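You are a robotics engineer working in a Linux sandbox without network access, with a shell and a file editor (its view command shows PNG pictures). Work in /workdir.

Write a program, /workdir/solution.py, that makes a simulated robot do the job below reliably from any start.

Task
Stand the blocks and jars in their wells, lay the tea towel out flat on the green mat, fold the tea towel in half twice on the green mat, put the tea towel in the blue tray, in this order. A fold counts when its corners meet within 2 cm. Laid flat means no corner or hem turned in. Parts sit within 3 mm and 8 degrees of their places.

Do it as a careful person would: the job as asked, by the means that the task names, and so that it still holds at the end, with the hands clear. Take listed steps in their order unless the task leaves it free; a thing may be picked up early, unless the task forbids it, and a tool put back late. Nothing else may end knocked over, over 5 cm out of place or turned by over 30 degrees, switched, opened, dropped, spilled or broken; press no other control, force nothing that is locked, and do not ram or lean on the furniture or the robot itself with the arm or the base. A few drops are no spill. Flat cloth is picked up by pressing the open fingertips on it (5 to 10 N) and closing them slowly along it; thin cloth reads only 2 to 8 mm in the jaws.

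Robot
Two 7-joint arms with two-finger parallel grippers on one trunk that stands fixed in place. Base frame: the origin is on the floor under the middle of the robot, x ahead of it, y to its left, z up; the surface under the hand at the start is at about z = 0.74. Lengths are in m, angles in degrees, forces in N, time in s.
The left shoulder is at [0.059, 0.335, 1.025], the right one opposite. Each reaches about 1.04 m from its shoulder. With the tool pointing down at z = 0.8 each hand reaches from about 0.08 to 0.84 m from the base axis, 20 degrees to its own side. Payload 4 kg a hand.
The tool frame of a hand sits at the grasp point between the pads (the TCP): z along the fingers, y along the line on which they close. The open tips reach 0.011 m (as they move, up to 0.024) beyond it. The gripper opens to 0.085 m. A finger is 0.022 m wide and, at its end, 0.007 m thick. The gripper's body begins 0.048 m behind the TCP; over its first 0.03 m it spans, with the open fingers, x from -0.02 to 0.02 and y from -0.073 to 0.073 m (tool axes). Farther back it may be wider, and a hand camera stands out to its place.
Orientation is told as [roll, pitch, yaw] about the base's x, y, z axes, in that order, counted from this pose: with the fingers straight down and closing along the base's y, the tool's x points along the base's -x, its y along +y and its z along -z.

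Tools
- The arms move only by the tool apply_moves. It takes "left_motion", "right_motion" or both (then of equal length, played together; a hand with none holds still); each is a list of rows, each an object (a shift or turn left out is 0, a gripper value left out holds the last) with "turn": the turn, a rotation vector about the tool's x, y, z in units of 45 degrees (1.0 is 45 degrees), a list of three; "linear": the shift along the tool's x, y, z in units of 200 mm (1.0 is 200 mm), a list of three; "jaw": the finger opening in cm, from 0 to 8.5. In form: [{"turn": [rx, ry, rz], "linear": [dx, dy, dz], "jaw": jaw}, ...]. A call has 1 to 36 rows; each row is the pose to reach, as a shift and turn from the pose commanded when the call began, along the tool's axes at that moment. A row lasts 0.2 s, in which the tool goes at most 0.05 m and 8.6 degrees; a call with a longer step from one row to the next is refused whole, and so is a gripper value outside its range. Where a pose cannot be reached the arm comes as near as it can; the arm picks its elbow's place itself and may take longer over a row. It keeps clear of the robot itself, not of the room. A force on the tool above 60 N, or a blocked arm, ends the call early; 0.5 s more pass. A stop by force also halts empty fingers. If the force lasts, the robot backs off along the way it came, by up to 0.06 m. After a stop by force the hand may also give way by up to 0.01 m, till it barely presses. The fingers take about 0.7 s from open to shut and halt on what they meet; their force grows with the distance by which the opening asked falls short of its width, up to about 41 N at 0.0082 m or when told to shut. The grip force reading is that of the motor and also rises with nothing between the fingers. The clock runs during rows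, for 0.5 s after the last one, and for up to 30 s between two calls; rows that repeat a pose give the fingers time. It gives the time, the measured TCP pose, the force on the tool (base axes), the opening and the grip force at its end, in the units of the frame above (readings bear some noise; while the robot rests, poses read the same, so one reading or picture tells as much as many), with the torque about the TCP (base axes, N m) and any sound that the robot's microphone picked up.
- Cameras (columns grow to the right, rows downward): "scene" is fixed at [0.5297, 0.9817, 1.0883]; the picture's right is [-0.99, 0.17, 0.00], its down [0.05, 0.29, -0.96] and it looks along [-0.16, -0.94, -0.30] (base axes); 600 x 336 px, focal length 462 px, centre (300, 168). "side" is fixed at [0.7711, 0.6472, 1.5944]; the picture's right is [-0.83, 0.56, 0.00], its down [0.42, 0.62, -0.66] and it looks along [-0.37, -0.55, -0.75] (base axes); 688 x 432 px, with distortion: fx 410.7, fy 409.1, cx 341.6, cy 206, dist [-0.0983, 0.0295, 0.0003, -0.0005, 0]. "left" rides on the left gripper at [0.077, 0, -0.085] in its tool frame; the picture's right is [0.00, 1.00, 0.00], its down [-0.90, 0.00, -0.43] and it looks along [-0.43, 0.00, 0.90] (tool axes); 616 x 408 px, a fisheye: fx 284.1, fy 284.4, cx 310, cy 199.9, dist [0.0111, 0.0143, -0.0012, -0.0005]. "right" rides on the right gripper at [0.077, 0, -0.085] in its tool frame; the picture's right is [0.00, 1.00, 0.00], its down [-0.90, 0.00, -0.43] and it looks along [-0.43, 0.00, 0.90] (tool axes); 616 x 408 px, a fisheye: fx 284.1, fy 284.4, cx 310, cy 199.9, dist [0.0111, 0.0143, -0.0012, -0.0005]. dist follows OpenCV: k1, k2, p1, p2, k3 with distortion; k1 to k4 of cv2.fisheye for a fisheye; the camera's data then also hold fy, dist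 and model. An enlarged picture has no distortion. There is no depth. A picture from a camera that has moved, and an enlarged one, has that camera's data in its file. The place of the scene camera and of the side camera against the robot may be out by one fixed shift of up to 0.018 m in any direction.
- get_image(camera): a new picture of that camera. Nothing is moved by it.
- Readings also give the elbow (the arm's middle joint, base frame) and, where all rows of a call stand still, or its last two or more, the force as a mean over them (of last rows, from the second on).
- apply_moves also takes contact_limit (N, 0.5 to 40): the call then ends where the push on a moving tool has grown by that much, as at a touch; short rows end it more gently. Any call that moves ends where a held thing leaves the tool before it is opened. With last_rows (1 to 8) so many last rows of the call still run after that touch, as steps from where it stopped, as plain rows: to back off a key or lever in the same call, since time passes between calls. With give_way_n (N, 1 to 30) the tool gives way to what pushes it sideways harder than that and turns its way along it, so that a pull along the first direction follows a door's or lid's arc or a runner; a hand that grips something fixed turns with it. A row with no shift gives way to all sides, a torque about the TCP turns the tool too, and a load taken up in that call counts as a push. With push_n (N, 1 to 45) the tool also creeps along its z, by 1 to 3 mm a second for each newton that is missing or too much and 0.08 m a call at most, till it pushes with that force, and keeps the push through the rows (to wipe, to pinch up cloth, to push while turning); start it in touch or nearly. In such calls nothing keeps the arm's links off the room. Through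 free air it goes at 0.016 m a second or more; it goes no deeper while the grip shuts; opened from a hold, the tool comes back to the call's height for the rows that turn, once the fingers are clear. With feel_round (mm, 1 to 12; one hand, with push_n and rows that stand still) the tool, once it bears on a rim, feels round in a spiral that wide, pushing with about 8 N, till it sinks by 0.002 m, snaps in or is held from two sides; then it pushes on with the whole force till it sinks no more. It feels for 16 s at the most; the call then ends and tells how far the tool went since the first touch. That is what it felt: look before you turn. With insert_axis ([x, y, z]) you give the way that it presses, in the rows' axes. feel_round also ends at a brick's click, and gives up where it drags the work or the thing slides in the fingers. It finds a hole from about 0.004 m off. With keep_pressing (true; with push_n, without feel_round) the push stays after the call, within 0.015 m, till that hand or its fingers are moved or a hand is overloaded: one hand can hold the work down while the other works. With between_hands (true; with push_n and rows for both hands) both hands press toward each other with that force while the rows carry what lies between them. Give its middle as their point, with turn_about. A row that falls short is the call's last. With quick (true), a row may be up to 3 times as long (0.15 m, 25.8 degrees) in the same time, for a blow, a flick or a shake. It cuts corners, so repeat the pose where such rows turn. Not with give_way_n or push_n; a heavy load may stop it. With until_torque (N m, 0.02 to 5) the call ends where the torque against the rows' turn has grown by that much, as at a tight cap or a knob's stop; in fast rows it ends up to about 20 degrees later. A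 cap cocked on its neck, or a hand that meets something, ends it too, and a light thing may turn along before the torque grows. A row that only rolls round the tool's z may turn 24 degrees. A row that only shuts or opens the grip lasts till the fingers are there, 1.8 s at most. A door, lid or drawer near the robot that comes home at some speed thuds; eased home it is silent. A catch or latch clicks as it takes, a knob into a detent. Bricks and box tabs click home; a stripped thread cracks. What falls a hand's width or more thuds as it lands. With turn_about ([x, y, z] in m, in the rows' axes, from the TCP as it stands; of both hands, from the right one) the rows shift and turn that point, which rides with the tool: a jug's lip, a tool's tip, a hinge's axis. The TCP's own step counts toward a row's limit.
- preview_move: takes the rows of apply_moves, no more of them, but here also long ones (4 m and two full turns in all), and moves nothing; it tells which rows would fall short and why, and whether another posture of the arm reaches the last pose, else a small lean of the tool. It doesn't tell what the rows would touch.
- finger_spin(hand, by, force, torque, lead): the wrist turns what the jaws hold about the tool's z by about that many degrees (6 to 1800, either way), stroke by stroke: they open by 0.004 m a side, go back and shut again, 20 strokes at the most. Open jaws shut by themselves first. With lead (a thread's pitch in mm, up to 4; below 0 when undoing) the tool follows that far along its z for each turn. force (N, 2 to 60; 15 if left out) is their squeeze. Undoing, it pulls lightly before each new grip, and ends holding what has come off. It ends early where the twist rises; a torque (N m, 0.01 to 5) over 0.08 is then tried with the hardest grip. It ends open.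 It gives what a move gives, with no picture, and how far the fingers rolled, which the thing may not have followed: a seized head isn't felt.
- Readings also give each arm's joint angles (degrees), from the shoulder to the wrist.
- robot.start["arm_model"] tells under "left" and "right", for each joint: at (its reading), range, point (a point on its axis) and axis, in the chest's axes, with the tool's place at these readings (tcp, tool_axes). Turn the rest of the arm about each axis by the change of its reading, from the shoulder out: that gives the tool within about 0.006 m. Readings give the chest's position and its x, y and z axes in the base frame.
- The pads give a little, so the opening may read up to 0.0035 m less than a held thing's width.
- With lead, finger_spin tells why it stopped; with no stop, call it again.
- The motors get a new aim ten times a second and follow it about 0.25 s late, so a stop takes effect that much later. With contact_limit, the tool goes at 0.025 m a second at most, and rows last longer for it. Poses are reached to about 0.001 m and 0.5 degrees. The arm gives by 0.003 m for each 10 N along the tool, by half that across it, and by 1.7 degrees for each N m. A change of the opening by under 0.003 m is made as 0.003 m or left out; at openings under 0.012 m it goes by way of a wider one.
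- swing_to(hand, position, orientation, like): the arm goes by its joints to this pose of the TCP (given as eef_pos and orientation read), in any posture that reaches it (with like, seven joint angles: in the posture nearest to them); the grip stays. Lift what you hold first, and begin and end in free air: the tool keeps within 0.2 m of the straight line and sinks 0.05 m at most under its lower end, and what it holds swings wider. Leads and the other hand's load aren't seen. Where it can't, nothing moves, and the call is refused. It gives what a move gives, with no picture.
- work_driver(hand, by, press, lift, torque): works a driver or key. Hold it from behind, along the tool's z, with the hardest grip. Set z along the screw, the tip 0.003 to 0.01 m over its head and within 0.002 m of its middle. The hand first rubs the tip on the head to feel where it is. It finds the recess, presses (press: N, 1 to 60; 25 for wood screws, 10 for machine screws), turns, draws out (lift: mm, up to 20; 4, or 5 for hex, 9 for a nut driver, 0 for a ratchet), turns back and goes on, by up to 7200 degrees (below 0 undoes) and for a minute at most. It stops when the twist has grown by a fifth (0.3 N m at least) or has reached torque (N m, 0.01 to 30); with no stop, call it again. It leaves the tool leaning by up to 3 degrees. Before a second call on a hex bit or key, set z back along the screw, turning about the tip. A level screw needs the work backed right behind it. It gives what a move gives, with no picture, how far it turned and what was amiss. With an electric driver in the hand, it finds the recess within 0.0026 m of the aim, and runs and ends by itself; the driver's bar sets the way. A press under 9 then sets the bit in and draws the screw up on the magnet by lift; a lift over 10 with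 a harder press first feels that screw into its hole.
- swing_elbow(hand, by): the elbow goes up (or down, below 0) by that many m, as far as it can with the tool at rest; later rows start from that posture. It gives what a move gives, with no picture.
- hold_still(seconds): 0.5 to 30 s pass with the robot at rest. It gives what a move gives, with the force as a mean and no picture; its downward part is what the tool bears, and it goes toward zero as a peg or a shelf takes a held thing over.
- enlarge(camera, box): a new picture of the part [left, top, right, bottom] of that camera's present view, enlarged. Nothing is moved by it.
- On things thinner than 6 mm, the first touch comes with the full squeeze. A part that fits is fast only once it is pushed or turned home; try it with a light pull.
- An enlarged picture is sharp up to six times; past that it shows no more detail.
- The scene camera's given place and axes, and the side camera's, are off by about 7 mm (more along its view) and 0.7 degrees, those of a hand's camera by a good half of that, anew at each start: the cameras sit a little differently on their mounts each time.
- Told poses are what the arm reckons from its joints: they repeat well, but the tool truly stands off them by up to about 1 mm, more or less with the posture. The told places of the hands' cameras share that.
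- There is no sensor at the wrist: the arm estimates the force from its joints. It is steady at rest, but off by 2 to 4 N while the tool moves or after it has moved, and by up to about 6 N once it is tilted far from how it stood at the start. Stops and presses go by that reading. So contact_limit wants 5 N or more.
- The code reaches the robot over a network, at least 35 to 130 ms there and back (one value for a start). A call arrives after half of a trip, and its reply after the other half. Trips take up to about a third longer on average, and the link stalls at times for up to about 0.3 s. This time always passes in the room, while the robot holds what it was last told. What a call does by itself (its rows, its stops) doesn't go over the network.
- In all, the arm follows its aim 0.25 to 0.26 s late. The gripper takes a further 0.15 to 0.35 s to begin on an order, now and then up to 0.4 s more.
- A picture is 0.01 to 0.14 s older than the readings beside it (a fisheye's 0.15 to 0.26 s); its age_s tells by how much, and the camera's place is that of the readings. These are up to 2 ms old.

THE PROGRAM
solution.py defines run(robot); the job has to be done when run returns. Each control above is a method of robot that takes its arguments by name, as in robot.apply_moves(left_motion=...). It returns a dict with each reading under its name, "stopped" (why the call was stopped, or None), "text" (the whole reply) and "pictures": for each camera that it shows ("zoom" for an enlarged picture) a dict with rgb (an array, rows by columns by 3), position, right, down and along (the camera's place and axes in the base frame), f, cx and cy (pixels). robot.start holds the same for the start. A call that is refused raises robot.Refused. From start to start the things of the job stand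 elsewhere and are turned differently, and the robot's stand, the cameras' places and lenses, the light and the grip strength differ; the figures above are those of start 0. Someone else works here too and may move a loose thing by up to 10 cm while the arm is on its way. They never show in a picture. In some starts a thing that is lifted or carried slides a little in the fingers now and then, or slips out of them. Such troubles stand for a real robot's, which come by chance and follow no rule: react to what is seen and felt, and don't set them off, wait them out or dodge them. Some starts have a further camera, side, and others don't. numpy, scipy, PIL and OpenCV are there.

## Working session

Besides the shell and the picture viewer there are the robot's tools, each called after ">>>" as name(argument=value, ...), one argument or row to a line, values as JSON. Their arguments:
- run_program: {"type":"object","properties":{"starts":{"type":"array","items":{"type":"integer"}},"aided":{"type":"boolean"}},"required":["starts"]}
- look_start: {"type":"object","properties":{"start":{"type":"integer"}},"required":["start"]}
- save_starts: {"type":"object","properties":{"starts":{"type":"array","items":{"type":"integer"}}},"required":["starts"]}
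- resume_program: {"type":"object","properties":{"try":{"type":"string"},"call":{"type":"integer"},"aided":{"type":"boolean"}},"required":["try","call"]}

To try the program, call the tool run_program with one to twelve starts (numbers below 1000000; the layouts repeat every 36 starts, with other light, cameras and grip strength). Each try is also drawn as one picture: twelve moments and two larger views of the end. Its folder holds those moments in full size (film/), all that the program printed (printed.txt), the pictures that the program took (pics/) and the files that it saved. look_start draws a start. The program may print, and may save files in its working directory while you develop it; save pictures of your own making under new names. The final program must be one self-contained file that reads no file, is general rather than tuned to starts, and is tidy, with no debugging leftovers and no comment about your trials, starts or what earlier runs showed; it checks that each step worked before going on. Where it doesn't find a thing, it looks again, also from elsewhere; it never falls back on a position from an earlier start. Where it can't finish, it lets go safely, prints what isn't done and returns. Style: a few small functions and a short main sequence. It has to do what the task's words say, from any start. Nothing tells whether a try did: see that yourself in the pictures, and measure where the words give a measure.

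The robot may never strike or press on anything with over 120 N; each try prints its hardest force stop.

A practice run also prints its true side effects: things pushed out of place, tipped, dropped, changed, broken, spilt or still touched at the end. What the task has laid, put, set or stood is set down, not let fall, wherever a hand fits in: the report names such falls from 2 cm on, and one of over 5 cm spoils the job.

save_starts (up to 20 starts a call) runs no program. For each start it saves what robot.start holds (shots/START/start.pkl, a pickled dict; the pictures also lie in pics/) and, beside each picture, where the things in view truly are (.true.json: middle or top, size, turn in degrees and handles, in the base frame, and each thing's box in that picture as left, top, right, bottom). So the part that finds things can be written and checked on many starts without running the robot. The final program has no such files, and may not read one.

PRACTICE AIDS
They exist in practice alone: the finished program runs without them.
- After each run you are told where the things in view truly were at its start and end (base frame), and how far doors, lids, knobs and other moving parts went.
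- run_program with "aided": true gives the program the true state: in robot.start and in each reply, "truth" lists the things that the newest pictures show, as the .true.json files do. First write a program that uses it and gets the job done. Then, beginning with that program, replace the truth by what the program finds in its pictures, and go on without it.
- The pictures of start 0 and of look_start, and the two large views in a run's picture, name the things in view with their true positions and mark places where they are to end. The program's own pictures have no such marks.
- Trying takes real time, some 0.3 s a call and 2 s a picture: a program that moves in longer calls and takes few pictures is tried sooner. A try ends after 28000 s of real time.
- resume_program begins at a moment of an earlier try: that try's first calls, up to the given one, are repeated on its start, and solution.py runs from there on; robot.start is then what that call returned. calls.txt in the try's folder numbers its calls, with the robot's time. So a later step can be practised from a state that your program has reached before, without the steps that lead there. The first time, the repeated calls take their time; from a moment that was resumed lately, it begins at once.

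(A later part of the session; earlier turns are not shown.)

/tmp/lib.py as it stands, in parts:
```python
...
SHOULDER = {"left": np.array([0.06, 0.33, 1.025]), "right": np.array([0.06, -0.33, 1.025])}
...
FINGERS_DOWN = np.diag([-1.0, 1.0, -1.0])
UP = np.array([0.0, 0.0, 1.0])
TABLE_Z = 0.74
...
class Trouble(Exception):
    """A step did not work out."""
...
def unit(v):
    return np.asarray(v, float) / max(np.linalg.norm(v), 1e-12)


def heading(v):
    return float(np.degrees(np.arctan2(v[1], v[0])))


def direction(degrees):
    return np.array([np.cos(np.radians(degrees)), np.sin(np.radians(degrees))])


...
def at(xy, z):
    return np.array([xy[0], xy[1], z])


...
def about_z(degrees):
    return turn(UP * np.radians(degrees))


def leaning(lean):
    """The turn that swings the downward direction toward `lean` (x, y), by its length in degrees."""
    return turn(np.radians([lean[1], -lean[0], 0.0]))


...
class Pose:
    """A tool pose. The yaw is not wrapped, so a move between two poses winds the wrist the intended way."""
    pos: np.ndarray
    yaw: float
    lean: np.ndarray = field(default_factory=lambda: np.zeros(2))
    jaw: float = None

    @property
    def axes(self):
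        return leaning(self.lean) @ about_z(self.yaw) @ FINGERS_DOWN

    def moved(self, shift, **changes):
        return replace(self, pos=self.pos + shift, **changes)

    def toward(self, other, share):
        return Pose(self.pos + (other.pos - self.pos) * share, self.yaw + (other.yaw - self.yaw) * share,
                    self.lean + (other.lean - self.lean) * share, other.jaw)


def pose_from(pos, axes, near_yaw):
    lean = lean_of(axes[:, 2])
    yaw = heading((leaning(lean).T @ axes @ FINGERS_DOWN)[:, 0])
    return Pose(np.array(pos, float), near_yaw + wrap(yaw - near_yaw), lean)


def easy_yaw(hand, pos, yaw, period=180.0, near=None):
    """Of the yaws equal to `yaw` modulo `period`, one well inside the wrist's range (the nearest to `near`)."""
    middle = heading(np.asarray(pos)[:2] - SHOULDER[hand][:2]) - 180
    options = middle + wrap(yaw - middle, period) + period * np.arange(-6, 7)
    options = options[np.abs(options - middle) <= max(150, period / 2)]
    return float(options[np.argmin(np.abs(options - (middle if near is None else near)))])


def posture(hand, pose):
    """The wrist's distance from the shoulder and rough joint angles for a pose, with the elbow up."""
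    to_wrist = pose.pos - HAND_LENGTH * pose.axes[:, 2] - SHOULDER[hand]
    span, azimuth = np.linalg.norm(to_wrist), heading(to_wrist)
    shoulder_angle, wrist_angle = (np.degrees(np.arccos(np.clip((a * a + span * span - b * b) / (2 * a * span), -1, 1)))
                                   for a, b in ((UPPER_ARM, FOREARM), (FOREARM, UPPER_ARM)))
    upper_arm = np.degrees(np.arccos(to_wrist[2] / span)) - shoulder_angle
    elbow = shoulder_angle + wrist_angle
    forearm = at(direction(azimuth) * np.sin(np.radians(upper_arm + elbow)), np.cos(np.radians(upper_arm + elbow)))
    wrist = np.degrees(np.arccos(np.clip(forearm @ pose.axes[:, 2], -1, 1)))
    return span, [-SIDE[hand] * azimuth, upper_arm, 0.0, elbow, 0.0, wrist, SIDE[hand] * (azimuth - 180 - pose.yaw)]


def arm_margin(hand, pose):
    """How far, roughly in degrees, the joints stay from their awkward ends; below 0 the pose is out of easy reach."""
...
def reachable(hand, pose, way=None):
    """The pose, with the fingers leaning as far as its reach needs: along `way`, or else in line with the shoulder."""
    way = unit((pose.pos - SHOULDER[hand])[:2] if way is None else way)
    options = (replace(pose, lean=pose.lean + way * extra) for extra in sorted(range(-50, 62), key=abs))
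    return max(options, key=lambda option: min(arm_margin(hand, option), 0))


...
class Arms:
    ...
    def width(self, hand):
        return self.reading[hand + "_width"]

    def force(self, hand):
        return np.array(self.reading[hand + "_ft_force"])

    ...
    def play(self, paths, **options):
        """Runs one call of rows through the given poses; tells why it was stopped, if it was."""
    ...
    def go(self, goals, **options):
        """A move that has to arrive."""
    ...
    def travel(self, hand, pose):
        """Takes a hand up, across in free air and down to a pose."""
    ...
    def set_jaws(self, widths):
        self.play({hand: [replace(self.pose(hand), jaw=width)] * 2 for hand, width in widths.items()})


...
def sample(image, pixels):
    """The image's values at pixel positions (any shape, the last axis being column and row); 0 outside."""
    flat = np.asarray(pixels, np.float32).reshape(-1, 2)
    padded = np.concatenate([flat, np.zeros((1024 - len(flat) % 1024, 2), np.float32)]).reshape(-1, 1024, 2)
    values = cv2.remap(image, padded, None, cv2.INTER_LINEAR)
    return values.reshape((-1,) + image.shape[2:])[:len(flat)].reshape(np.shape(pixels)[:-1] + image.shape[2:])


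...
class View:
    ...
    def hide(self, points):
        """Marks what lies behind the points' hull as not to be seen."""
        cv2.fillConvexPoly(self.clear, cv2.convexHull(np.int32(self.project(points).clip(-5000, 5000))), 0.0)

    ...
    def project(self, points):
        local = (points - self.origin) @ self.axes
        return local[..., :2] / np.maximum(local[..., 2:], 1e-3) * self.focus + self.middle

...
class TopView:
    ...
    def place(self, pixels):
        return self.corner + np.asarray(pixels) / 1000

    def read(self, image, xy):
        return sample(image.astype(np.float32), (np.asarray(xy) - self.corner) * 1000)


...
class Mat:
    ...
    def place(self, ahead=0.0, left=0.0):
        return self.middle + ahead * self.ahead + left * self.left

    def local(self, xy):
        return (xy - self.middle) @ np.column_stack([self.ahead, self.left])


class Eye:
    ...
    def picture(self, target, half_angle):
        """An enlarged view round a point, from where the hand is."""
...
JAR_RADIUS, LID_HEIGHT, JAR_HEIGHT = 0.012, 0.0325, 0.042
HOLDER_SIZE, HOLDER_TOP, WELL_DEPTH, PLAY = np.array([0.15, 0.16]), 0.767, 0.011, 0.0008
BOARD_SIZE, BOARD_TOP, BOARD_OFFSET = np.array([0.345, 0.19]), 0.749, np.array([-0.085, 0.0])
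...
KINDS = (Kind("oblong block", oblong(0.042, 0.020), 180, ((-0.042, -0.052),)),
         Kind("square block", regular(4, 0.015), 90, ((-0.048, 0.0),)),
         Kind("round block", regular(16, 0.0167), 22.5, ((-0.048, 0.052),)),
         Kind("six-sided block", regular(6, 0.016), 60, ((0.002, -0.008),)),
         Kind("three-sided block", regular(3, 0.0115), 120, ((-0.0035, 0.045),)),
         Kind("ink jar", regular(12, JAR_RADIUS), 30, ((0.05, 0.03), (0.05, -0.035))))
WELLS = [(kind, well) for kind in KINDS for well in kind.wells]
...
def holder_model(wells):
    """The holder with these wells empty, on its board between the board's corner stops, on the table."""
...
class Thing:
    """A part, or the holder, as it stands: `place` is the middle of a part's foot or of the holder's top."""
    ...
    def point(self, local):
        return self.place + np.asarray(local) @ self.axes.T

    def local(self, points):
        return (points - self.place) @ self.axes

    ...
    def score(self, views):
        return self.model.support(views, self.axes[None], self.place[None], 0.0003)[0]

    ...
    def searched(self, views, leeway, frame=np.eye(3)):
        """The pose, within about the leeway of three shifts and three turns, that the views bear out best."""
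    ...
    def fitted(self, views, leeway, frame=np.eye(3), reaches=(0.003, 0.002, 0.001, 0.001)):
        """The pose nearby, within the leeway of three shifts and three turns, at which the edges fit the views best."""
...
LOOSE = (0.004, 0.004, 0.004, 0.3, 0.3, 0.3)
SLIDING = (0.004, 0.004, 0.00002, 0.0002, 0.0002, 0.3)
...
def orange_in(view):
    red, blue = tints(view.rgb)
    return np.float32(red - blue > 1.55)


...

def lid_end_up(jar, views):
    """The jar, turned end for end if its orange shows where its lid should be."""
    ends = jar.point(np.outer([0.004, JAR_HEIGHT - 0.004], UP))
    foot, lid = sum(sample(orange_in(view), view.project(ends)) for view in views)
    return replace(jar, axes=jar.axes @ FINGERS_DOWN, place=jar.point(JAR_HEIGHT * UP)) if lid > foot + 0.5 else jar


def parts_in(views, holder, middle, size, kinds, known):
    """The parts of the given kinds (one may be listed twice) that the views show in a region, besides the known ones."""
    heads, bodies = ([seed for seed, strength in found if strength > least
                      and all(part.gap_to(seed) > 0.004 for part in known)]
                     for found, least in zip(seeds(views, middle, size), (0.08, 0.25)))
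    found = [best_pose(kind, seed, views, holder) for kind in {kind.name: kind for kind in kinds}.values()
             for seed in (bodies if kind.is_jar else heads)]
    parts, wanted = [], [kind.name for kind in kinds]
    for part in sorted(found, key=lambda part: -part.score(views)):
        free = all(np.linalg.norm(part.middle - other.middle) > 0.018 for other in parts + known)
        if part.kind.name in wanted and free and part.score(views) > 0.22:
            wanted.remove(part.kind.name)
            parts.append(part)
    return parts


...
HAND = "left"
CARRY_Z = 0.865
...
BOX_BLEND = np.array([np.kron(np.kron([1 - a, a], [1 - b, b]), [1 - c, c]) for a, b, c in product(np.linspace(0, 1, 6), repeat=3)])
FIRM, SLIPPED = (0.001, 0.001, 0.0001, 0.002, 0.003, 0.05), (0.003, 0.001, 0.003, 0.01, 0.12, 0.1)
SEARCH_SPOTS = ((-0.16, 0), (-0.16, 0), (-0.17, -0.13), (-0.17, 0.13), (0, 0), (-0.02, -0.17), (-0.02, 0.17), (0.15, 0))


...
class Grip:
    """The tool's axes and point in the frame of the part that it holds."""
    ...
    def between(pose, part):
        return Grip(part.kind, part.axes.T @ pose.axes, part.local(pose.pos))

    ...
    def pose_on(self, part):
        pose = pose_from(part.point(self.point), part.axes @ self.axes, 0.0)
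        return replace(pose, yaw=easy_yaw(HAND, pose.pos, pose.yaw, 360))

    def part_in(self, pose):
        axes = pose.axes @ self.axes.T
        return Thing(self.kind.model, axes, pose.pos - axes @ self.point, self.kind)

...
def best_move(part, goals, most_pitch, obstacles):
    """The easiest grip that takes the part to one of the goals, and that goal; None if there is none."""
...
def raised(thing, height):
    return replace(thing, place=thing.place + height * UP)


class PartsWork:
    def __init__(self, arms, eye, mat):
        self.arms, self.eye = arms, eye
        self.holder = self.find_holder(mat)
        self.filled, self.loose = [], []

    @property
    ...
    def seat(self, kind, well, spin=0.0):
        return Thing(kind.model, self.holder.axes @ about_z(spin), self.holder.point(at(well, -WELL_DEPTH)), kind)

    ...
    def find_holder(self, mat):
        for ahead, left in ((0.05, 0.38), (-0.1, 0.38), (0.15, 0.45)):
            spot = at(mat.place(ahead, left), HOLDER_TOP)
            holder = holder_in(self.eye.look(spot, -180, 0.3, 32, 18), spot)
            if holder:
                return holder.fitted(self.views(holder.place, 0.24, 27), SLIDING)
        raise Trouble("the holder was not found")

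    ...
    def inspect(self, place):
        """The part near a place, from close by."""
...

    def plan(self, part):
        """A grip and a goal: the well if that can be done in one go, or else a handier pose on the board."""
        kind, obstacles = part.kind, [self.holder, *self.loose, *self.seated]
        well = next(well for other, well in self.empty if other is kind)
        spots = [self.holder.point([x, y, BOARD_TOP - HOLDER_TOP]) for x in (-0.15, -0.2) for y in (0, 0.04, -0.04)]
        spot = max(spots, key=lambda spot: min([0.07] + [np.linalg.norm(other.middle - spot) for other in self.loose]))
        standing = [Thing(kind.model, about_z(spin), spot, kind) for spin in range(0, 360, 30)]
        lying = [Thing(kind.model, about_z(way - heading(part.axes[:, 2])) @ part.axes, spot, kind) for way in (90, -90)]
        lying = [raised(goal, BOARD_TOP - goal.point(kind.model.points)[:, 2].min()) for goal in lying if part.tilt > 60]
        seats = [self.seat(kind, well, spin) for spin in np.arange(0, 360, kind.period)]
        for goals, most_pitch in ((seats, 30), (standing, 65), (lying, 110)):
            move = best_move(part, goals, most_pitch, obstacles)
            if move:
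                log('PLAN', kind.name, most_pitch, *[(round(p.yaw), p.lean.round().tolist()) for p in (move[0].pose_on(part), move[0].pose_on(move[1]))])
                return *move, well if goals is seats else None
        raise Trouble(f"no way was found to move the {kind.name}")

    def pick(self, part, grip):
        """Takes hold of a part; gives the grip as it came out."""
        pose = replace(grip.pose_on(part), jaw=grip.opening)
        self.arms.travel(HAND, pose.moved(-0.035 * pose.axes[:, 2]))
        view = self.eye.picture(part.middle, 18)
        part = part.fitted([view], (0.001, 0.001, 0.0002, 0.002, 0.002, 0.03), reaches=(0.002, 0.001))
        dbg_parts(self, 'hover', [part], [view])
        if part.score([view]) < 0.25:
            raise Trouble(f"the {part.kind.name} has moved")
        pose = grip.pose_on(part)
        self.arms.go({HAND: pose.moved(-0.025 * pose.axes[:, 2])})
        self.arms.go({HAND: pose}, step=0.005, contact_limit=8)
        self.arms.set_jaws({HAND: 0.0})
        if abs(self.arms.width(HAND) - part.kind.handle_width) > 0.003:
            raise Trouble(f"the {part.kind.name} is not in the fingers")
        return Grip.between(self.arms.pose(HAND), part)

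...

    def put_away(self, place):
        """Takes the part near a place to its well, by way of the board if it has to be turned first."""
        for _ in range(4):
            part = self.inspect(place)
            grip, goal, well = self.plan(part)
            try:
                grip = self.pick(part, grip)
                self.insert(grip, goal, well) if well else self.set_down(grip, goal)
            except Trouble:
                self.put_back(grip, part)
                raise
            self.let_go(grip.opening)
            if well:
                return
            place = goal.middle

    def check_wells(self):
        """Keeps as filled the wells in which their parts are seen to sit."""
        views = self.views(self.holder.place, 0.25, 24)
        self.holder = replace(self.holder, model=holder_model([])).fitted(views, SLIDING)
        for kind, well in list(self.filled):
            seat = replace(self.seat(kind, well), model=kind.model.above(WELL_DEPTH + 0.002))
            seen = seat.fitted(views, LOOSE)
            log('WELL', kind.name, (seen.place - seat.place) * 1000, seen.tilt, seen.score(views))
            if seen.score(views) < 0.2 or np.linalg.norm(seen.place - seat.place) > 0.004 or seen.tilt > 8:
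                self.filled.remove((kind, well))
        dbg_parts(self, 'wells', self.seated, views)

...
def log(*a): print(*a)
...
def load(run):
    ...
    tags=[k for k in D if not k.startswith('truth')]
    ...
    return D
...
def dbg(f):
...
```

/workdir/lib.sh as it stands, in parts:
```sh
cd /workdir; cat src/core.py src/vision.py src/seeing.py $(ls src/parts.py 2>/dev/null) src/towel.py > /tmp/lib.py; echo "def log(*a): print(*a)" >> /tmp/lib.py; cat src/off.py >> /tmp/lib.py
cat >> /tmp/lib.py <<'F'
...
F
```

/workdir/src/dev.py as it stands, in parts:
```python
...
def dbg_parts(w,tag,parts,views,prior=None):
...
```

```bash
cd /workdir; R=runs/021_start4; python3 - <<'E'
import cv2,numpy as np
R='/workdir/runs/021_start4/'
a=cv2.imread(R+'p341_loose.jpg'); b=cv2.imread(R+'p240_loose.jpg'); c=np.hstack([cv2.imread(R+f) for f in ('p162_held.jpg','p168_held.jpg','p349_held.jpg')]); d=cv2.imread(R+'p363_wells.jpg')
cv2.imwrite('/workdir/v/m.png',cv2.resize(np.vstack([a,b,c,d]),None,fx=0.7,fy=0.7,interpolation=cv2.INTER_AREA))
E
grep CAL $R/log.txt; sed -n '/^PLAN square block 30 (-143/,/^lowered/p' $R/log.txt | cut -c1-200;  sed -n '/^hover 318/,/^survey/p' $R/log.txt | cut -c1-220
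```

```text
CAL [-0.0203, -0.3539, 0.0381] [0.0007, 0.0056, -0.0029, 0.4016, 0.0195, -0.1155] 0.0003
PLAN square block 30 (-143, [-8.0, -6.0]) (-211, [-9.0, 5.0])
# 155 swing_to 7s 392.0 l [0.2482 0.4838 0.9001] [-0.1 -10.3 -143.0] F[0.2 -0.9 1.1] w0.0848 g0 e[0.12 0.39 1.44]  
# 156 mv 2s 393.5 l [0.2487 0.4837 0.8282] [0.0 -9.9 -143.0] F[0.8 -0.3 1.6] w0.0324 g0 e[0.18 0.43 1.42]  
# 157 enlarge 2s    
hover 157 squar tilt 0 sc 0.46 | squar tilt 0 d [-0.6, -0.5, 0.1] yaw 0.0
# 158 mv 1s 394.6 l [0.2464 0.4828 0.8183] [0.0 -10.0 -143.0] F[0.2 0.8 1.2] w0.0324 g0 e[0.19 0.44 1.41]  
# 159 mv 2s 396.5 l [0.2433 0.48 0.793] [0.0 -10.0 -143.5] F[0.7 0.0 1.1] w0.0324 g0 e[0.21 0.45 1.4]  
# 160 mv 2s 398.1 l [0.2433 0.48 0.7934] [0.0 -10.1 -143.5] F[1.0 0.8 1.5] w0.0156 g31 e[0.21 0.45 1.4]  
# 161 mv 7s 402.2 l [0.4514 0.3924 0.8273] [-0.1 -10.0 148.8] F[2.3 0.8 1.0] w0.0149 g15 e[0.29 0.4 1.37]  
# 162 enlarge 2s    
firm/slipped 0.0686 0.2689
held 162 squar tilt 1 sc 0.27 | squar tilt 6 d [-1.5, -0.7, 13.2] yaw 1.8 | slid [5.0, -0.4, 1.9] [0.4, 0.5, 9.6]
holder [-0.0495, -0.3834, 0.0005] -0.3915 0.2939
# 163 mv 3s 403.7 l [0.448 0.3931 0.825] [-1.6 -10.2 157.7] F[1.0 2.1 4.6] w0.0149 g31 e[0.29 0.39 1.37]  
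# 164 mv 2s 404.5 l [0.4424 0.394 0.8203] [-1.0 -10.8 157.9] F[-5.8 -1.4 16.6] w0.0151 g31 e[0.3 0.39 1.37]  
# 165 mv 3s 406.1 l [0.4406 0.3943 0.8172] [-1.1 -11.3 158.0] F[0.6 0.0 4.3] w0.0156 g31 e[0.3 0.39 1.36] stopped in row 5 (left hand): the force on the tool changed by as much 
lowered [-7.0521, 0.847, 14.0988] [0.6, 0.0, 4.3]
hover 318 ink j tilt 85 sc 0.35 | ink j tilt 90 d [0.2, -0.2, 1.8] yaw 0.5
# 319 mv 1s 774.0 l [0.348 0.4514 0.7993] [0.0 -40.4 -90.8] F[0.8 -0.9 2.4] w0.0400 g0 e[0.21 0.6 1.31]  
# 320 mv 1s 775.7 l [0.349 0.436 0.7788] [0.1 -40.3 -90.3] F[-0.2 0.2 2.0] w0.0400 g0 e[0.22 0.6 1.3]  
# 321 mv 2s 777.3 l [0.349 0.4364 0.779] [0.1 -40.3 -90.3] F[0.1 0.1 2.6] w0.0236 g31 e[0.22 0.6 1.3]  
# 322 mv 3s 779.3 l [0.3493 0.4348 0.8648] [0.1 -40.2 -89.8] F[0.2 0.6 1.2] w0.0000 g25 e[0.19 0.55 1.36] stopped in row 8 (left hand): the held thing left the tool; the comman 
# 323 mv 1s 780.1 l [0.3495 0.4344 0.8659] [0.1 -40.2 -89.8] F[-1.5 -0.6 1.1] w0.0000 g25 e[0.19 0.55 1.36]  
# 324 mv 2s 781.7 l [0.3495 0.4344 0.8659] [0.1 -40.2 -89.9] F[-1.5 -0.5 1.2] w0.0400 g0 e[0.19 0.55 1.36]  
# 325 mv 1s 782.7 l [0.3486 0.4549 0.8894] [0.1 -40.1 -89.8] F[0.2 -2.0 2.6] w0.0400 g0 e[0.18 0.54 1.37]  
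TROUBLE the arm did not arrive (stopped in row 8 (left hand): the held thing left the tool; the commanded pose is now the measured one)
# 326 mv 1s 783.6 l [0.3489 0.4544 0.8991] [0.1 -40.2 -89.8] F[0.2 -1.7 0.1] w0.0400 g0 e[0.17 0.54 1.37]  
# 327 swing_to 10s 794.4 l [0.302 0.2622 0.9535] [2.7 8.6 0.3] F[2.2 0.2 0.3] w0.0400 g0 e[0.1 0.32 1.44]  
# 328 mv 1s 795.7 l [0.3018 0.2617 0.9535] [2.3 8.8 0.2] F[0.9 1.5 0.6] w0.0848 g0 e[0.11 0.32 1.44]  
# 329 enlarge 1s    
# 330 swing_to 14s 809.9 l [0.3281 0.2892 0.954] [-5.9 0.7 -90.3] F[1.2 0.2 -0.9] w0.0848 g0 e[0.11 0.33 1.44]  
# 331 enlarge 1s    
# 332 swing_to 6s 815.2 l [0.3556 0.2624 0.9536] [0.0 -0.1 -179.9] F[1.3 0.0 -0.7] w0.0848 g0 e[0.11 0.33 1.44]  
# 333 enlarge 1s    
# 334 swing_to 5s 820.3 l [0.329 0.2354 0.954] [3.0 -0.9 90.1] F[2.4 0.3 -0.3] w0.0848 g0 e[0.1 0.32 1.44]  
# 335 enlarge 2s    
survey 335 ink j tilt 3 sc 0.52 | ink j tilt 180 d [-0.4, -0.2, 0.8] yaw -1.7
```

View /workdir/v/m.png

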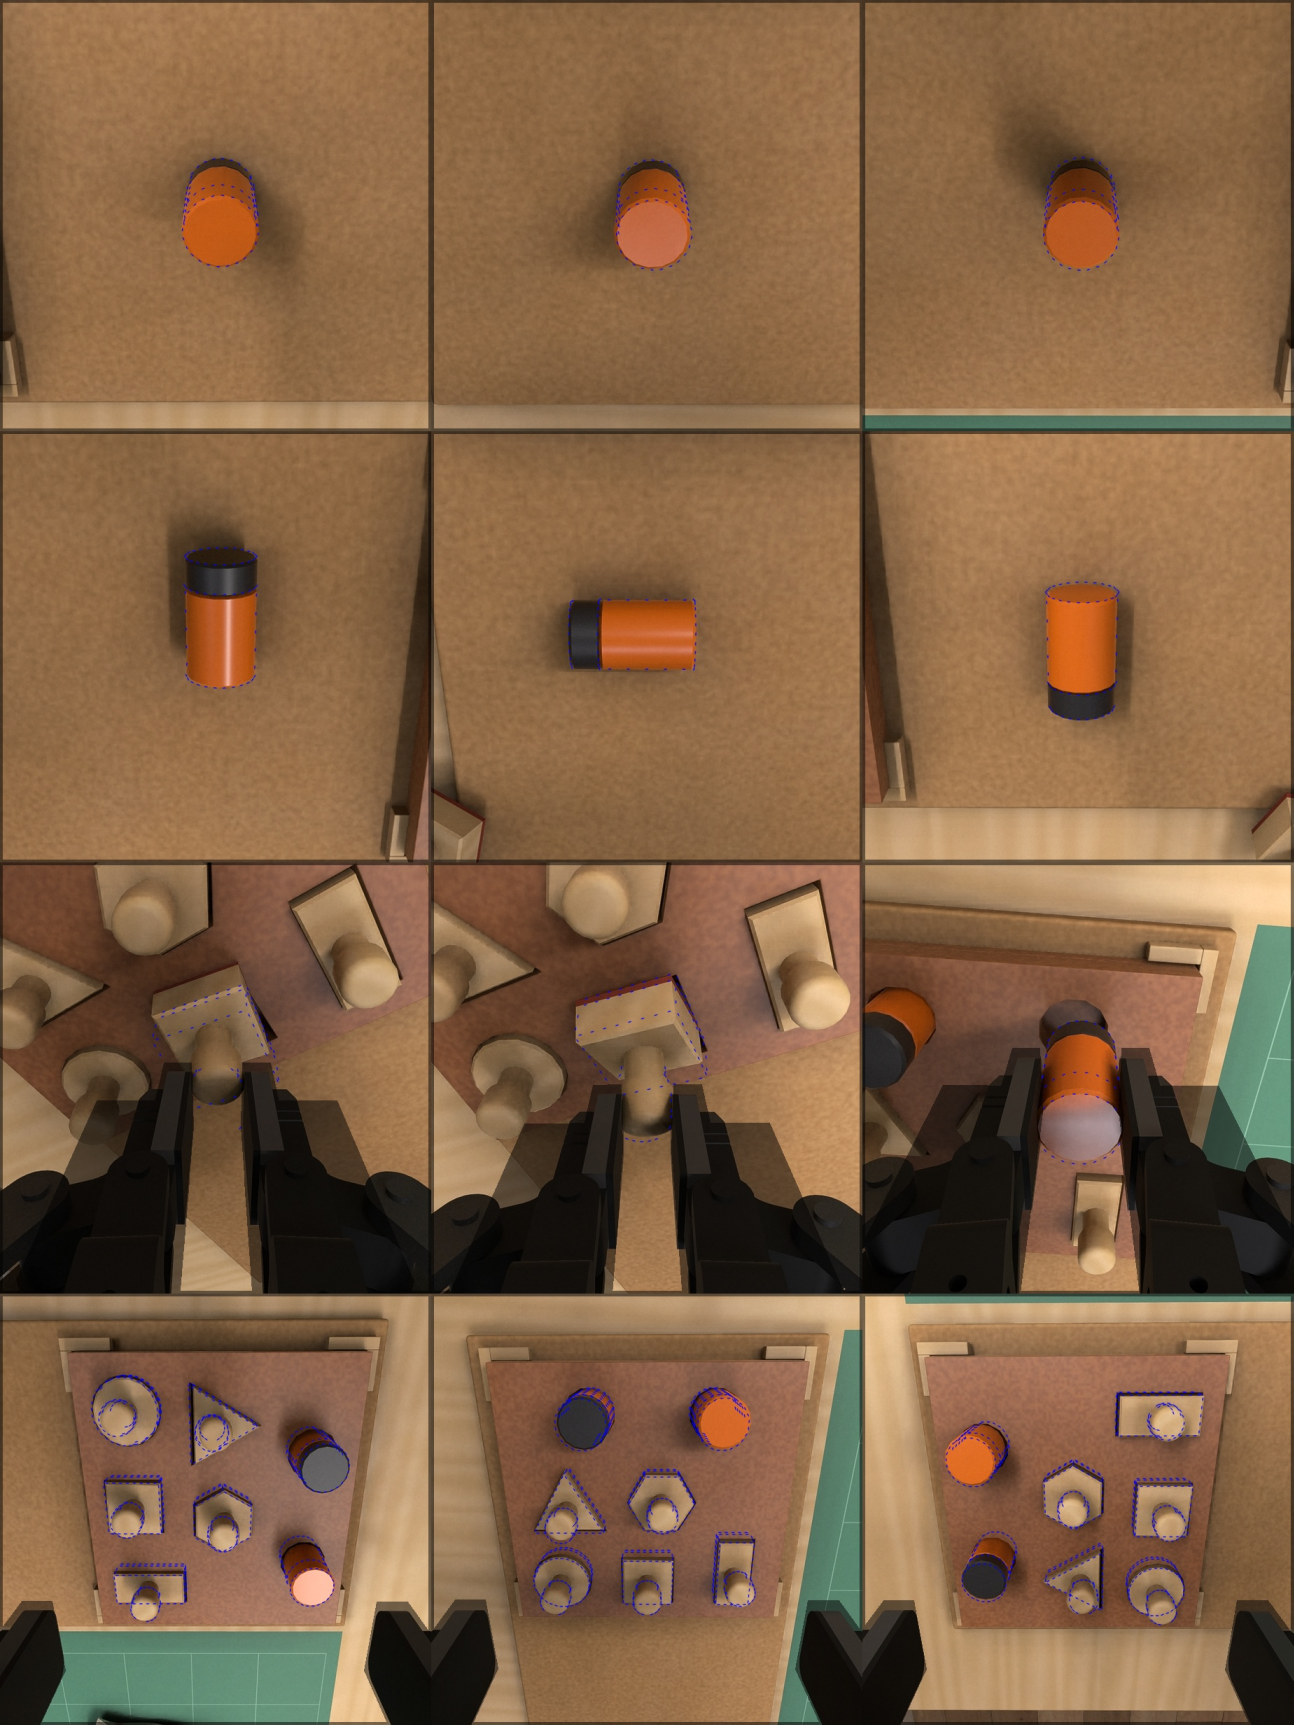

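```bash
cd /workdir; cat > /tmp/c.py <<'E'
import sys; sys.path[:0]=['/workdir','/tmp']
from lib import *
d=pickle.load(open('runs/021_start4/p363_wells.pkl','rb'))
for t in d['truth']: print(t['name'],t['centre'],t['tilt'],t['yaw'])
S=sorted(glob.glob('shots/*/start.pkl'),key=lambda s:int(s.split('/')[1])); names=set(); out=[]
for s in S[:40]:
    T={}
    for f in glob.glob(s[:-9]+'pics/*.true.json'):
        j=json.load(open(f)); j=j if isinstance(j,list) else j.get('things',j)
        for t in j: T[t['name']]=t
    names|=set(T)
    if 'tea towel' in T and 'green mat' in T:
        m=np.array(T['green mat']['top'][:2]); t=T['tea towel']; c=np.array(t['own_corners'])[:,:2]-m
        out.append(np.r_[m,c.min(0),c.max(0)])
print(names,len(out)); out=np.array(out); print(out.min(0),out.max(0)); print({k:v for k,v in t.items() if k!='box'})
E
python3 /tmp/c.py
```

```text
round printing block [0.451, 0.446, 0.775] 0 -77.0
square printing block [0.451, 0.395, 0.775] 0 179.0
oblong printing block [0.456, 0.343, 0.775] 0 -90.0
three-sided printing block [0.503, 0.439, 0.775] 0 -90.0
six-sided printing block [0.501, 0.387, 0.775] 0 -30.0
ink jar [0.549, 0.359, 0.776] 180 -13.0
ink jar [0.549, 0.424, 0.776] 0 124.0
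{'tea towel', 'round printing block', 'square printing block', 'six-sided printing block', 'printing block holder', 'three-sided printing block', 'oblong printing block', 'green mat', 'blue tray', 'printing set board', 'ink jar', 'linen tray'} 40
[ 0.403  0.02  -0.139 -0.148 -0.008  0.06 ] [ 0.603  0.17  -0.002 -0.029  0.14   0.208]
{'name': 'tea towel', 'centre': [0.496, 0.106, 0.759], 'corners': [[0.381, 0.098, 0.752], [0.502, -0.041, 0.741], [0.582, 0.152, 0.752], [0.451, 0.239, 0.754]], 'top_z': 0.811, 'own_corners': [[0.502, -0.041, 0.741], [0.563, 0.095, 0.741], [0.438, 0.203, 0.741], [0.43, 0.089, 0.741]], 'lies_open': 0.25}
```

```bash
cd /workdir; python3 - <<'E'
import json,glob
for f in sorted(glob.glob('shots/0/pics/*.true.json'))[:4]:
    j=json.load(open(f)); j=j if isinstance(j,list) else j.get('things',j)
    for t in j:
        if 'tray' in t['name'] or 'board' in t['name']: print(f[-22:],t)
E
```

```text
ics/000_left.true.json {'name': 'linen tray', 'top': [0.437, -0.334, 0.744], 'size': [0.274, 0.209], 'yaw': -88.0}
ics/000_left.true.json {'name': 'printing set board', 'centre': [0.513, 0.445, 0.748], 'size': [0.19, 0.345, 0.016], 'yaw': -90.0, 'tilt': 0, 'foot_top_z': [0.74, 0.756], 'box': [176, 49, 309, 249]}
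cs/000_right.true.json {'name': 'linen tray', 'top': [0.437, -0.334, 0.744], 'size': [0.274, 0.209], 'yaw': -88.0}
cs/000_right.true.json {'name': 'printing set board', 'centre': [0.513, 0.445, 0.748], 'size': [0.19, 0.345, 0.016], 'yaw': -90.0, 'tilt': 0, 'foot_top_z': [0.74, 0.756], 'box': [469, 111, 582, 282]}
cs/000_scene.true.json {'name': 'linen tray', 'top': [0.437, -0.334, 0.744], 'size': [0.274, 0.209], 'yaw': -88.0}
cs/000_scene.true.json {'name': 'printing set board', 'centre': [0.513, 0.445, 0.748], 'size': [0.19, 0.345, 0.016], 'yaw': -90.0, 'tilt': 0, 'foot_top_z': [0.74, 0.756], 'box': [107, 249, 406, 336]}
ics/000_side.true.json {'name': 'linen tray', 'top': [0.437, -0.334, 0.744], 'size': [0.274, 0.209], 'yaw': -88.0}
ics/000_side.true.json {'name': 'printing set board', 'centre': [0.513, 0.445, 0.748], 'size': [0.19, 0.345, 0.016], 'yaw': -90.0, 'tilt': 0, 'foot_top_z': [0.74, 0.756], 'box': [300, 291, 486, 444]}
```

```bash
cd /workdir; python3 - <<'E'
import re
s=open('src/seeing.py').read()
old=s[s.index('def lid_end_up'):s.index('def parts_in')]
new='''def end_for_end(jar):
    return replace(jar, axes=jar.axes @ FINGERS_DOWN, place=jar.point(JAR_HEIGHT * UP))


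def lid_end_up(jar, views):
    """The jar, turned end for end if its orange shows where its lid should be."""
    shares, weights = [], []
    for view in views:
        sight = unit(jar.local(view.origin))
        aside = at(unit(sight[:2]), 0)
        spots = jar.point([JAR_HEIGHT * UP, (JAR_HEIGHT - 0.004) * UP + JAR_RADIUS * aside])
        shares += list(sample(orange_in(view), view.project(spots)))
        weights += [max(sight[2], 0), sight @ aside]
    return end_for_end(jar) if np.average(shares, weights=weights) > 0.4 else jar


'''
s=s.replace(old,new); open('src/seeing.py','w').write(s)

p=open('src/parts.py').read()
p=p.replace('''        self.arms, self.eye = arms, eye
        self.holder = self.find_holder(mat)
        self.filled, self.loose = [], []
''','''        self.arms, self.eye, self.mat = arms, eye, mat
        self.holder = self.find_holder(mat)
        self.filled, self.loose, self.grip = [], [], None
''')
old=p[p.index('    def plan(self, part):'):p.index('    def pick(self')]
new='''    def spare_spot(self):
        """A free place on the board or the mat, at a distance at which the hand can lean well."""
        spots = [self.holder.point([x, y, BOARD_TOP - HOLDER_TOP]) for x in (-0.15, -0.2) for y in (0, 0.04, -0.04)]
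        spots = [spot for spot in spots if all(np.linalg.norm(part.middle - spot) > 0.065 for part in self.loose)]
        return min([*spots, at(self.mat.place(0.15, 0.225), TABLE_Z)],
                   key=lambda spot: abs(np.linalg.norm((spot - SHOULDER[HAND])[:2]) - 0.55))

    def plan(self, part, is_on_its_lid):
        """A grip and a goal: the well if that can be done in one go, or else a handier pose on a spare spot."""
        def laid(axes):
            goal = Thing(kind.model, axes, spot, kind)
            return raised(goal, spot[2] - goal.point(kind.model.points)[:, 2].min())

        kind, spot = part.kind, self.spare_spot()
        well = next(well for other, well in self.empty if other is kind)
        seats = [self.seat(kind, well, spin) for spin in np.arange(0, 360, kind.period)]
        standing = [laid(about_z(spin)) for spin in range(0, 360, 30)]
        top_to_shoulder = laid(about_z(heading(SHOULDER[HAND] - spot) - heading(part.axes[:, 2])) @ part.axes)
        options = [(seats, 30), (standing, 65), ([top_to_shoulder], 110)]
        if is_on_its_lid:
            options = [([laid(leaning(90 * direction(way)) @ about_z(spin))
                         for way in range(0, 360, 45) for spin in range(0, 360, 45)], 65)]
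        for goals, most_pitch in options:
            move = best_move(part, goals, most_pitch, [self.holder, *self.loose, *self.seated])
            if move:
                log('PLAN', kind.name, most_pitch, *[(round(p.yaw), p.lean.round().tolist()) for p in (move[0].pose_on(part), move[0].pose_on(move[1]))])
                return *move, well if goals is seats else None
        raise Trouble(f"no way was found to move the {kind.name}")

'''
p=p.replace(old,new)
p=p.replace('''            part = self.inspect(place)
            grip, goal, well = self.plan(part)
            try:
                grip = self.pick(part, grip)
                self.insert(grip, goal, well) if well else self.set_down(grip, goal)
            except Trouble:
                self.put_back(grip, part)
                raise
            self.let_go(grip.opening)
''','''            part = self.inspect(place)
            is_on_its_lid = part.kind.is_jar and part.tilt > 150
            part = end_for_end(part) if is_on_its_lid else part
            self.grip, goal, well = self.plan(part, is_on_its_lid)
            try:
                self.pick(part)
                self.insert(goal, well) if well else self.set_down(goal)
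            except Trouble:
                self.put_back(part)
                raise
            self.let_go()
''')
old=p[p.index('    def pick(self'):p.index('    def put_away')]
new='''    @property
    def held(self):
        return self.grip.part_in(self.arms.pose(HAND))

    def pick(self, part):
        pose = replace(self.grip.pose_on(part), jaw=self.grip.opening)
        self.arms.travel(HAND, pose.moved(-0.035 * pose.axes[:, 2]))
        view = self.eye.picture(part.middle, 18)
        part = part.fitted([view], (0.001, 0.001, 0.0002, 0.002, 0.002, 0.03), reaches=(0.002, 0.001))
        dbg_parts(self, 'hover', [part], [view])
        if part.score([view]) < 0.25:
            raise Trouble(f"the {part.kind.name} has moved")
        pose = self.grip.pose_on(part)
        self.arms.go({HAND: pose.moved(-0.025 * pose.axes[:, 2])})
        self.arms.go({HAND: pose}, step=0.005, contact_limit=8)
        self.arms.set_jaws({HAND: 0.0})
        if abs(self.arms.width(HAND) - part.kind.handle_width) > 0.003:
            raise Trouble(f"the {part.kind.name} is not in the fingers")
        self.grip = Grip.between(self.arms.pose(HAND), part)

    def carry(self, goal):
        """Takes the held part up, across and down to a pose."""
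        here, there = self.arms.pose(HAND), self.grip.pose_on(goal)
        across = [here.toward(there, share) for share in np.linspace(0, 1, 5)]
        self.arms.go({HAND: [reachable(HAND, replace(pose, pos=at(pose.pos, CARRY_Z))) for pose in across] + [there]}, step=0.025)

    def regard(self):
        """Sees how the part now sits in the fingers, in which it may have slid; gives the view."""
        tool, held = self.arms.pose(HAND), self.held
        view = self.eye.picture(held.place, 24)
        seen = [raised(held, -sag).searched([view], leeway, tool.axes).fitted([view], leeway, tool.axes, (0.001, 0.0006))
                for sag, leeway in SLIDES]
        log('slides', *[part.score([view]) for part in seen])
        best = max(seen, key=lambda part: part.score([view]) + 0.04 * (part is seen[0]))
        dbg_parts(self, 'held', [best], [view], held)
        if best.score([view]) < 0.2:
            raise Trouble(f"the {held.kind.name} is out of place in the fingers")
        self.grip = Grip.between(tool, best)
        return view

    def refit_holder(self, view):
        for part in [self.held, *self.seated]:
            view.hide(part.point(part.model.points * 1.1))
        was = self.holder
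        self.holder = replace(self.holder, model=holder_model(self.empty)).fitted([view], SLIDING, reaches=(0.002, 0.001, 0.0006))
        log('holder', (self.holder.place - was.place) * 1000, heading(self.holder.axes[:, 0]), self.holder.score([view]))

    def lower(self, goal, height):
        """Lowers the held part from that height till it bears on something."""
        self.arms.go({HAND: self.grip.pose_on(raised(goal, height + 0.008))})
        if not self.arms.move({HAND: self.grip.pose_on(raised(goal, height))}, step=0.004, contact_limit=7):
            self.arms.move({HAND: self.grip.pose_on(raised(goal, -0.003))}, step=0.0015, contact_limit=6)
        log('lowered', (self.held.place - goal.place) * 1000, self.arms.force(HAND))

    def insert(self, goal, well):
        kind, spin = goal.kind, heading((self.holder.axes.T @ goal.axes)[:, 0])
        self.carry(raised(goal, WELL_DEPTH + 0.018))
        for _ in range(3):
            self.refit_holder(self.regard())
            goal = self.seat(kind, well, spin)
            self.lower(goal, WELL_DEPTH + 0.003)
            if 0.003 < self.held.place[2] - goal.place[2] < WELL_DEPTH + 0.003:
                here = self.arms.pose(HAND)
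                self.arms.play({HAND: [here] * 2}, push_n=8, feel_round=3, insert_axis=(here.axes.T @ -UP).tolist())
            log('felt', (self.held.place - goal.place) * 1000)
            if self.held.place[2] - goal.place[2] < 0.003:
                return self.filled.append((kind, well))
            self.arms.go({HAND: self.grip.pose_on(raised(goal, WELL_DEPTH + 0.018))}, step=0.01)
        raise Trouble(f"the {kind.name} does not go into its well")

    def set_down(self, goal):
        self.carry(raised(goal, 0.02))
        self.regard()
        self.lower(goal, 0.008)

    def let_go(self):
        self.arms.move({HAND: self.arms.pose(HAND).moved(0.001 * UP)})
        self.arms.set_jaws({HAND: self.grip.opening})
        here = self.arms.pose(HAND)
        self.arms.go({HAND: here.moved(-0.03 * here.axes[:, 2])}, step=0.015)

    def put_back(self, part):
        """After a mishap, sets what is still in the fingers down where it came from."""
        if self.arms.width(HAND) > 0.005 and self.arms.reading[HAND + "_grip_force"] > 10:
            self.carry(raised(part, 0.02))
            self.lower(part, 0.012)
        self.let_go()

'''
p=p.replace(old,new)
p=p.replace('''FIRM, SLIPPED = (0.001, 0.001, 0.0001, 0.002, 0.003, 0.05), (0.003, 0.001, 0.003, 0.01, 0.12, 0.1)
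''','''FIRM, SLIPPED = (0.001, 0.001, 0.0001, 0.002, 0.003, 0.05), (0.003, 0.001, 0.003, 0.01, 0.12, 0.1)
SLIDES = ((0, FIRM), (0, SLIPPED), (0.006, SLIPPED), (0.013, SLIPPED))
''')
p=p.replace('''            seen = seat.fitted(views, LOOSE)
''','''            seen = seat.fitted(views, LOOSE)
            seen = lid_end_up(seen, views) if kind.is_jar else seen
''')
open('src/parts.py','w').write(p)
E
bash lib.sh
cat > /tmp/d.py <<'E'
import sys; sys.path[:0]=['/workdir','/tmp']
import lib
from lib import *
# planner feasibility for lying and upside-down parts
class W(PartsWork):
    def __init__(s,mx,my):
        s.mat=Mat(np.array([mx,my])); s.holder=Thing(holder_model(WELLS),np.eye(3),np.array([mx+0.095,my+0.375,HOLDER_TOP])); s.loose=[]; s.filled=[w for w in WELLS if w[0].name!=K][:]+[]
lib.log=lambda *a:None
for K in ('ink jar','three-sided block','oblong block'):
  kind=[k for k in KINDS if k.name==K][0]
  for mx,my in ((0.403,0.02),(0.403,0.17),(0.5,0.07),(0.603,0.02),(0.603,0.17)):
    w=W(mx,my); res=[]; t=time.time()
    for way in list(range(0,360,60))+['lid']*kind.is_jar:
        ax=FINGERS_DOWN if way=='lid' else leaning(-90*direction(way))@about_z(way+180*(K!='x'))
        p=Thing(kind.model,ax,w.holder.point([-0.19,0.02,0]),kind); p=raised(p,BOARD_TOP-p.point(kind.model.points)[:,2].min()); n=''
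        for i in range(5):
            lid=kind.is_jar and p.tilt>150
            try: g,goal,well=w.plan(end_for_end(p) if lid else p,lid)
            except Trouble: n+='X'; break
            p=end_for_end(goal) if lid else goal; n+='W' if well else 'S' if p.tilt<5 else 'L'
            if well: break
        res.append(n)
    print(K,mx,my,w.spare_spot(),res,round(time.time()-t))
E
timeout 550 python3 /tmp/d.py
```

```text
ink jar 0.403 0.02 [0.553 0.245 0.74 ] ['SW', 'SW', 'SW', 'LLLLL', 'LLLLL', 'SW', 'LSW'] 45
ink jar 0.403 0.17 [0.553 0.395 0.74 ] ['LLLLL', 'SW', 'SW', 'LLLLL', 'LLLLL', 'SW', 'LSW'] 54
ink jar 0.5 0.07 [0.65  0.295 0.74 ] ['SW', 'SW', 'SW', 'LW', 'SW', 'SW', 'LSW'] 30
ink jar 0.603 0.02 [0.548 0.435 0.749] ['SW', 'SW', 'SW', 'LSW', 'SW', 'SW', 'LSW'] 30
ink jar 0.603 0.17 [0.548 0.585 0.749] ['SW', 'SW', 'SW', 'W', 'W', 'SW', 'LSW'] 26
three-sided block 0.403 0.02 [0.553 0.245 0.74 ] ['SW', 'SW', 'SW', 'LLLLL', 'LLLLL', 'SW'] 27
three-sided block 0.403 0.17 [0.553 0.395 0.74 ] ['LLLLL', 'SW', 'SW', 'LLLLL', 'LLLLL', 'SW'] 35
three-sided block 0.5 0.07 [0.65  0.295 0.74 ] ['SW', 'SW', 'SW', 'LSW', 'SW', 'SW'] 10
three-sided block 0.603 0.02 [0.548 0.435 0.749] ['SW', 'SW', 'SW', 'LLLLL', 'SW', 'SW'] 17
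three-sided block 0.603 0.17 [0.548 0.585 0.749] ['SW', 'SW', 'SW', 'W', 'SW', 'SW'] 7
oblong block 0.403 0.02 [0.553 0.245 0.74 ] ['SW', 'SW', 'SW', 'LLLLL', 'LLLLL', 'SW'] 21
oblong block 0.403 0.17 [0.553 0.395 0.74 ] ['SW', 'SW', 'SW', 'SW', 'LLLLL', 'SW'] 14
oblong block 0.5 0.07 [0.65  0.295 0.74 ] ['SW', 'SW', 'SW', 'LW', 'W', 'SW'] 6
oblong block 0.603 0.02 [0.548 0.435 0.749] ['SW', 'SW', 'SW', 'SW', 'SW', 'SW'] 6
oblong block 0.603 0.17 [0.548 0.585 0.749] ['SW', 'SW', 'SW', 'W', 'SW', 'SW'] 4
```

```bash
cd /workdir; cat > /tmp/e.py <<'E'
import sys; sys.path[:0]=['/workdir','/tmp']
from lib import *
def cen(p): return p.point([0.0057*(p.kind.period==120),0,0.021 if p.kind.is_jar else 0.02])
for f in sorted(glob.glob('runs/02[01]*/p*_loose.pkl'))+sorted(glob.glob('runs/02[01]*/p*_wells.pkl')):
    if not any(n=='ink jar' for n,_,_ in pickle.load(open(f,'rb'))['parts']): continue
    d=dbg(f)
    for p in d['parts']:
        if p.kind.is_jar:
            q=min(d['truth'],key=lambda t:np.linalg.norm(t['centre']-cen(p))); a=lid_end_up(p,d['views']).tilt; b=lid_end_up(end_for_end(p),d['views']).tilt
            print(q['tilt'],round(a),round(b),end=' | ')
print()
for f in sorted(glob.glob('runs/021*/p*_held.pkl')):
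    d=dbg(f); v=d['views'][0]; tool=d['tool']; p=d['parts'][0]; q=min(d['truth'],key=lambda t:np.linalg.norm(t['centre']-cen(p)))
    seen=[raised(p,-sag).searched([v],l,tool.axes).fitted([v],l,tool.axes,(0.001,0.0006)) for sag,l in SLIDES]
    best=max(seen,key=lambda s:s.score([v])+0.04*(s is seen[0]))
    e0=np.linalg.norm(cen(p)-q['centre'])*1000; e1=np.linalg.norm(cen(best)-q['centre'])*1000
    if max(e0,e1)>2.2: print(f[9:],p.kind.name[:5],[round(float(s.score([v])),2) for s in seen],(cen(p)-q['centre'])*1000,(cen(best)-q['centre'])*1000,round(best.tilt),q['tilt'])
E
python3 /tmp/e.py
```

```text
0 5 175 | 0 14 166 | 0 1 1 | 0 1 1 | 0 1 1 | 90 88 88 | 0 1 1 | 0 1 1 | 0 1 1 | 0 1 1 | 0 1 1 | 0 1 1 | 90 89 89 | 0 1 1 | 0 1 1 | 90 92 92 | 90 85 85 | 90 90 90 | 90 90 90 | 90 85 85 | 180 178 178 | 0 1 1 | 0 1 1 | 0 0 180 | 0 0 180 | 0 0 180 | 0 0 180 | 0 0 180 | 0 0 180 | 180 180 180 | 0 0 180 | 0 0 180 | 
start12/p146_held.pkl three [0.37, 0.39, 0.36, 0.36] [-0.679  9.873  0.21 ] [-0.9768 10.089   0.1547] 0 0
start12/p175_held.pkl ink j [0.46, 0.51, 0.54, 0.52] [-1.3831 -0.3286 -0.1033] [-2.9053 -0.8416 -3.2333] 2 0
start21/p147_held.pkl three [0.33, 0.32, 0.36, 0.34] [-2.6826 -2.191  -4.7771] [-2.7141 -2.1882 -4.7899] 0 11
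start21/p153_held.pkl three [0.36, 0.35, 0.36, 0.3] [-2.5038  0.7071 -0.9505] [-2.4909  0.6737 -0.9751] 1 1
start4/p050_held.pkl round [0.29, 0.35, 0.34, 0.33] [-0.6095 -0.6684  0.4731] [-0.1951 -0.9489  2.1432] 2 0
start4/p117_held.pkl ink j [0.45, 0.52, 0.52, 0.35] [-1.245  -0.8162 -2.1387] [-0.26   -0.6847 -0.8518] 2 0
start4/p140_held.pkl three [0.43, 0.43, 0.36, 0.37] [-3.8723 -0.4779 -1.8669] [-3.8485 -0.4718 -1.8418] 4 1
start4/p162_held.pkl squar [0.27, 0.38, 0.38, 0.39] [-1.5029 -0.6921 13.2465] [ 0.0175  0.3332 -0.0031] 6 6
start4/p168_held.pkl squar [0.33, 0.32, 0.37, 0.31] [ 3.3161 -2.0118  7.0039] [ 0.4078 -0.2547  1.0933] 26 29
start4/p204_held.pkl ink j [0.42, 0.43, 0.39, 0.3] [ 0.4482 -3.6575 -1.2247] [ 0.4049 -3.5944 -1.2373] 91 90
start4/p300_held.pkl squar [0.33, 0.38, 0.34, 0.31] [0.6319 0.6249 0.6347] [0.8757 1.267  2.8423] 2 1
start5/p162_held.pkl squar [0.35, 0.39, 0.36, 0.34] [ 0.3915 -0.9083  0.6078] [ 1.2702 -1.1806  2.2732] 2 1
start5/p186_held.pkl three [0.5, 0.47, 0.47, 0.49] [ 1.4757 -1.5884 -4.9925] [ 1.4986 -1.5798 -5.0359] 1 1
start5/p208_held.pkl three [0.41, 0.4, 0.4, 0.39] [ 6.5254 -5.2834 -2.3729] [ 6.4907 -5.2417 -2.3999] 4 1
```

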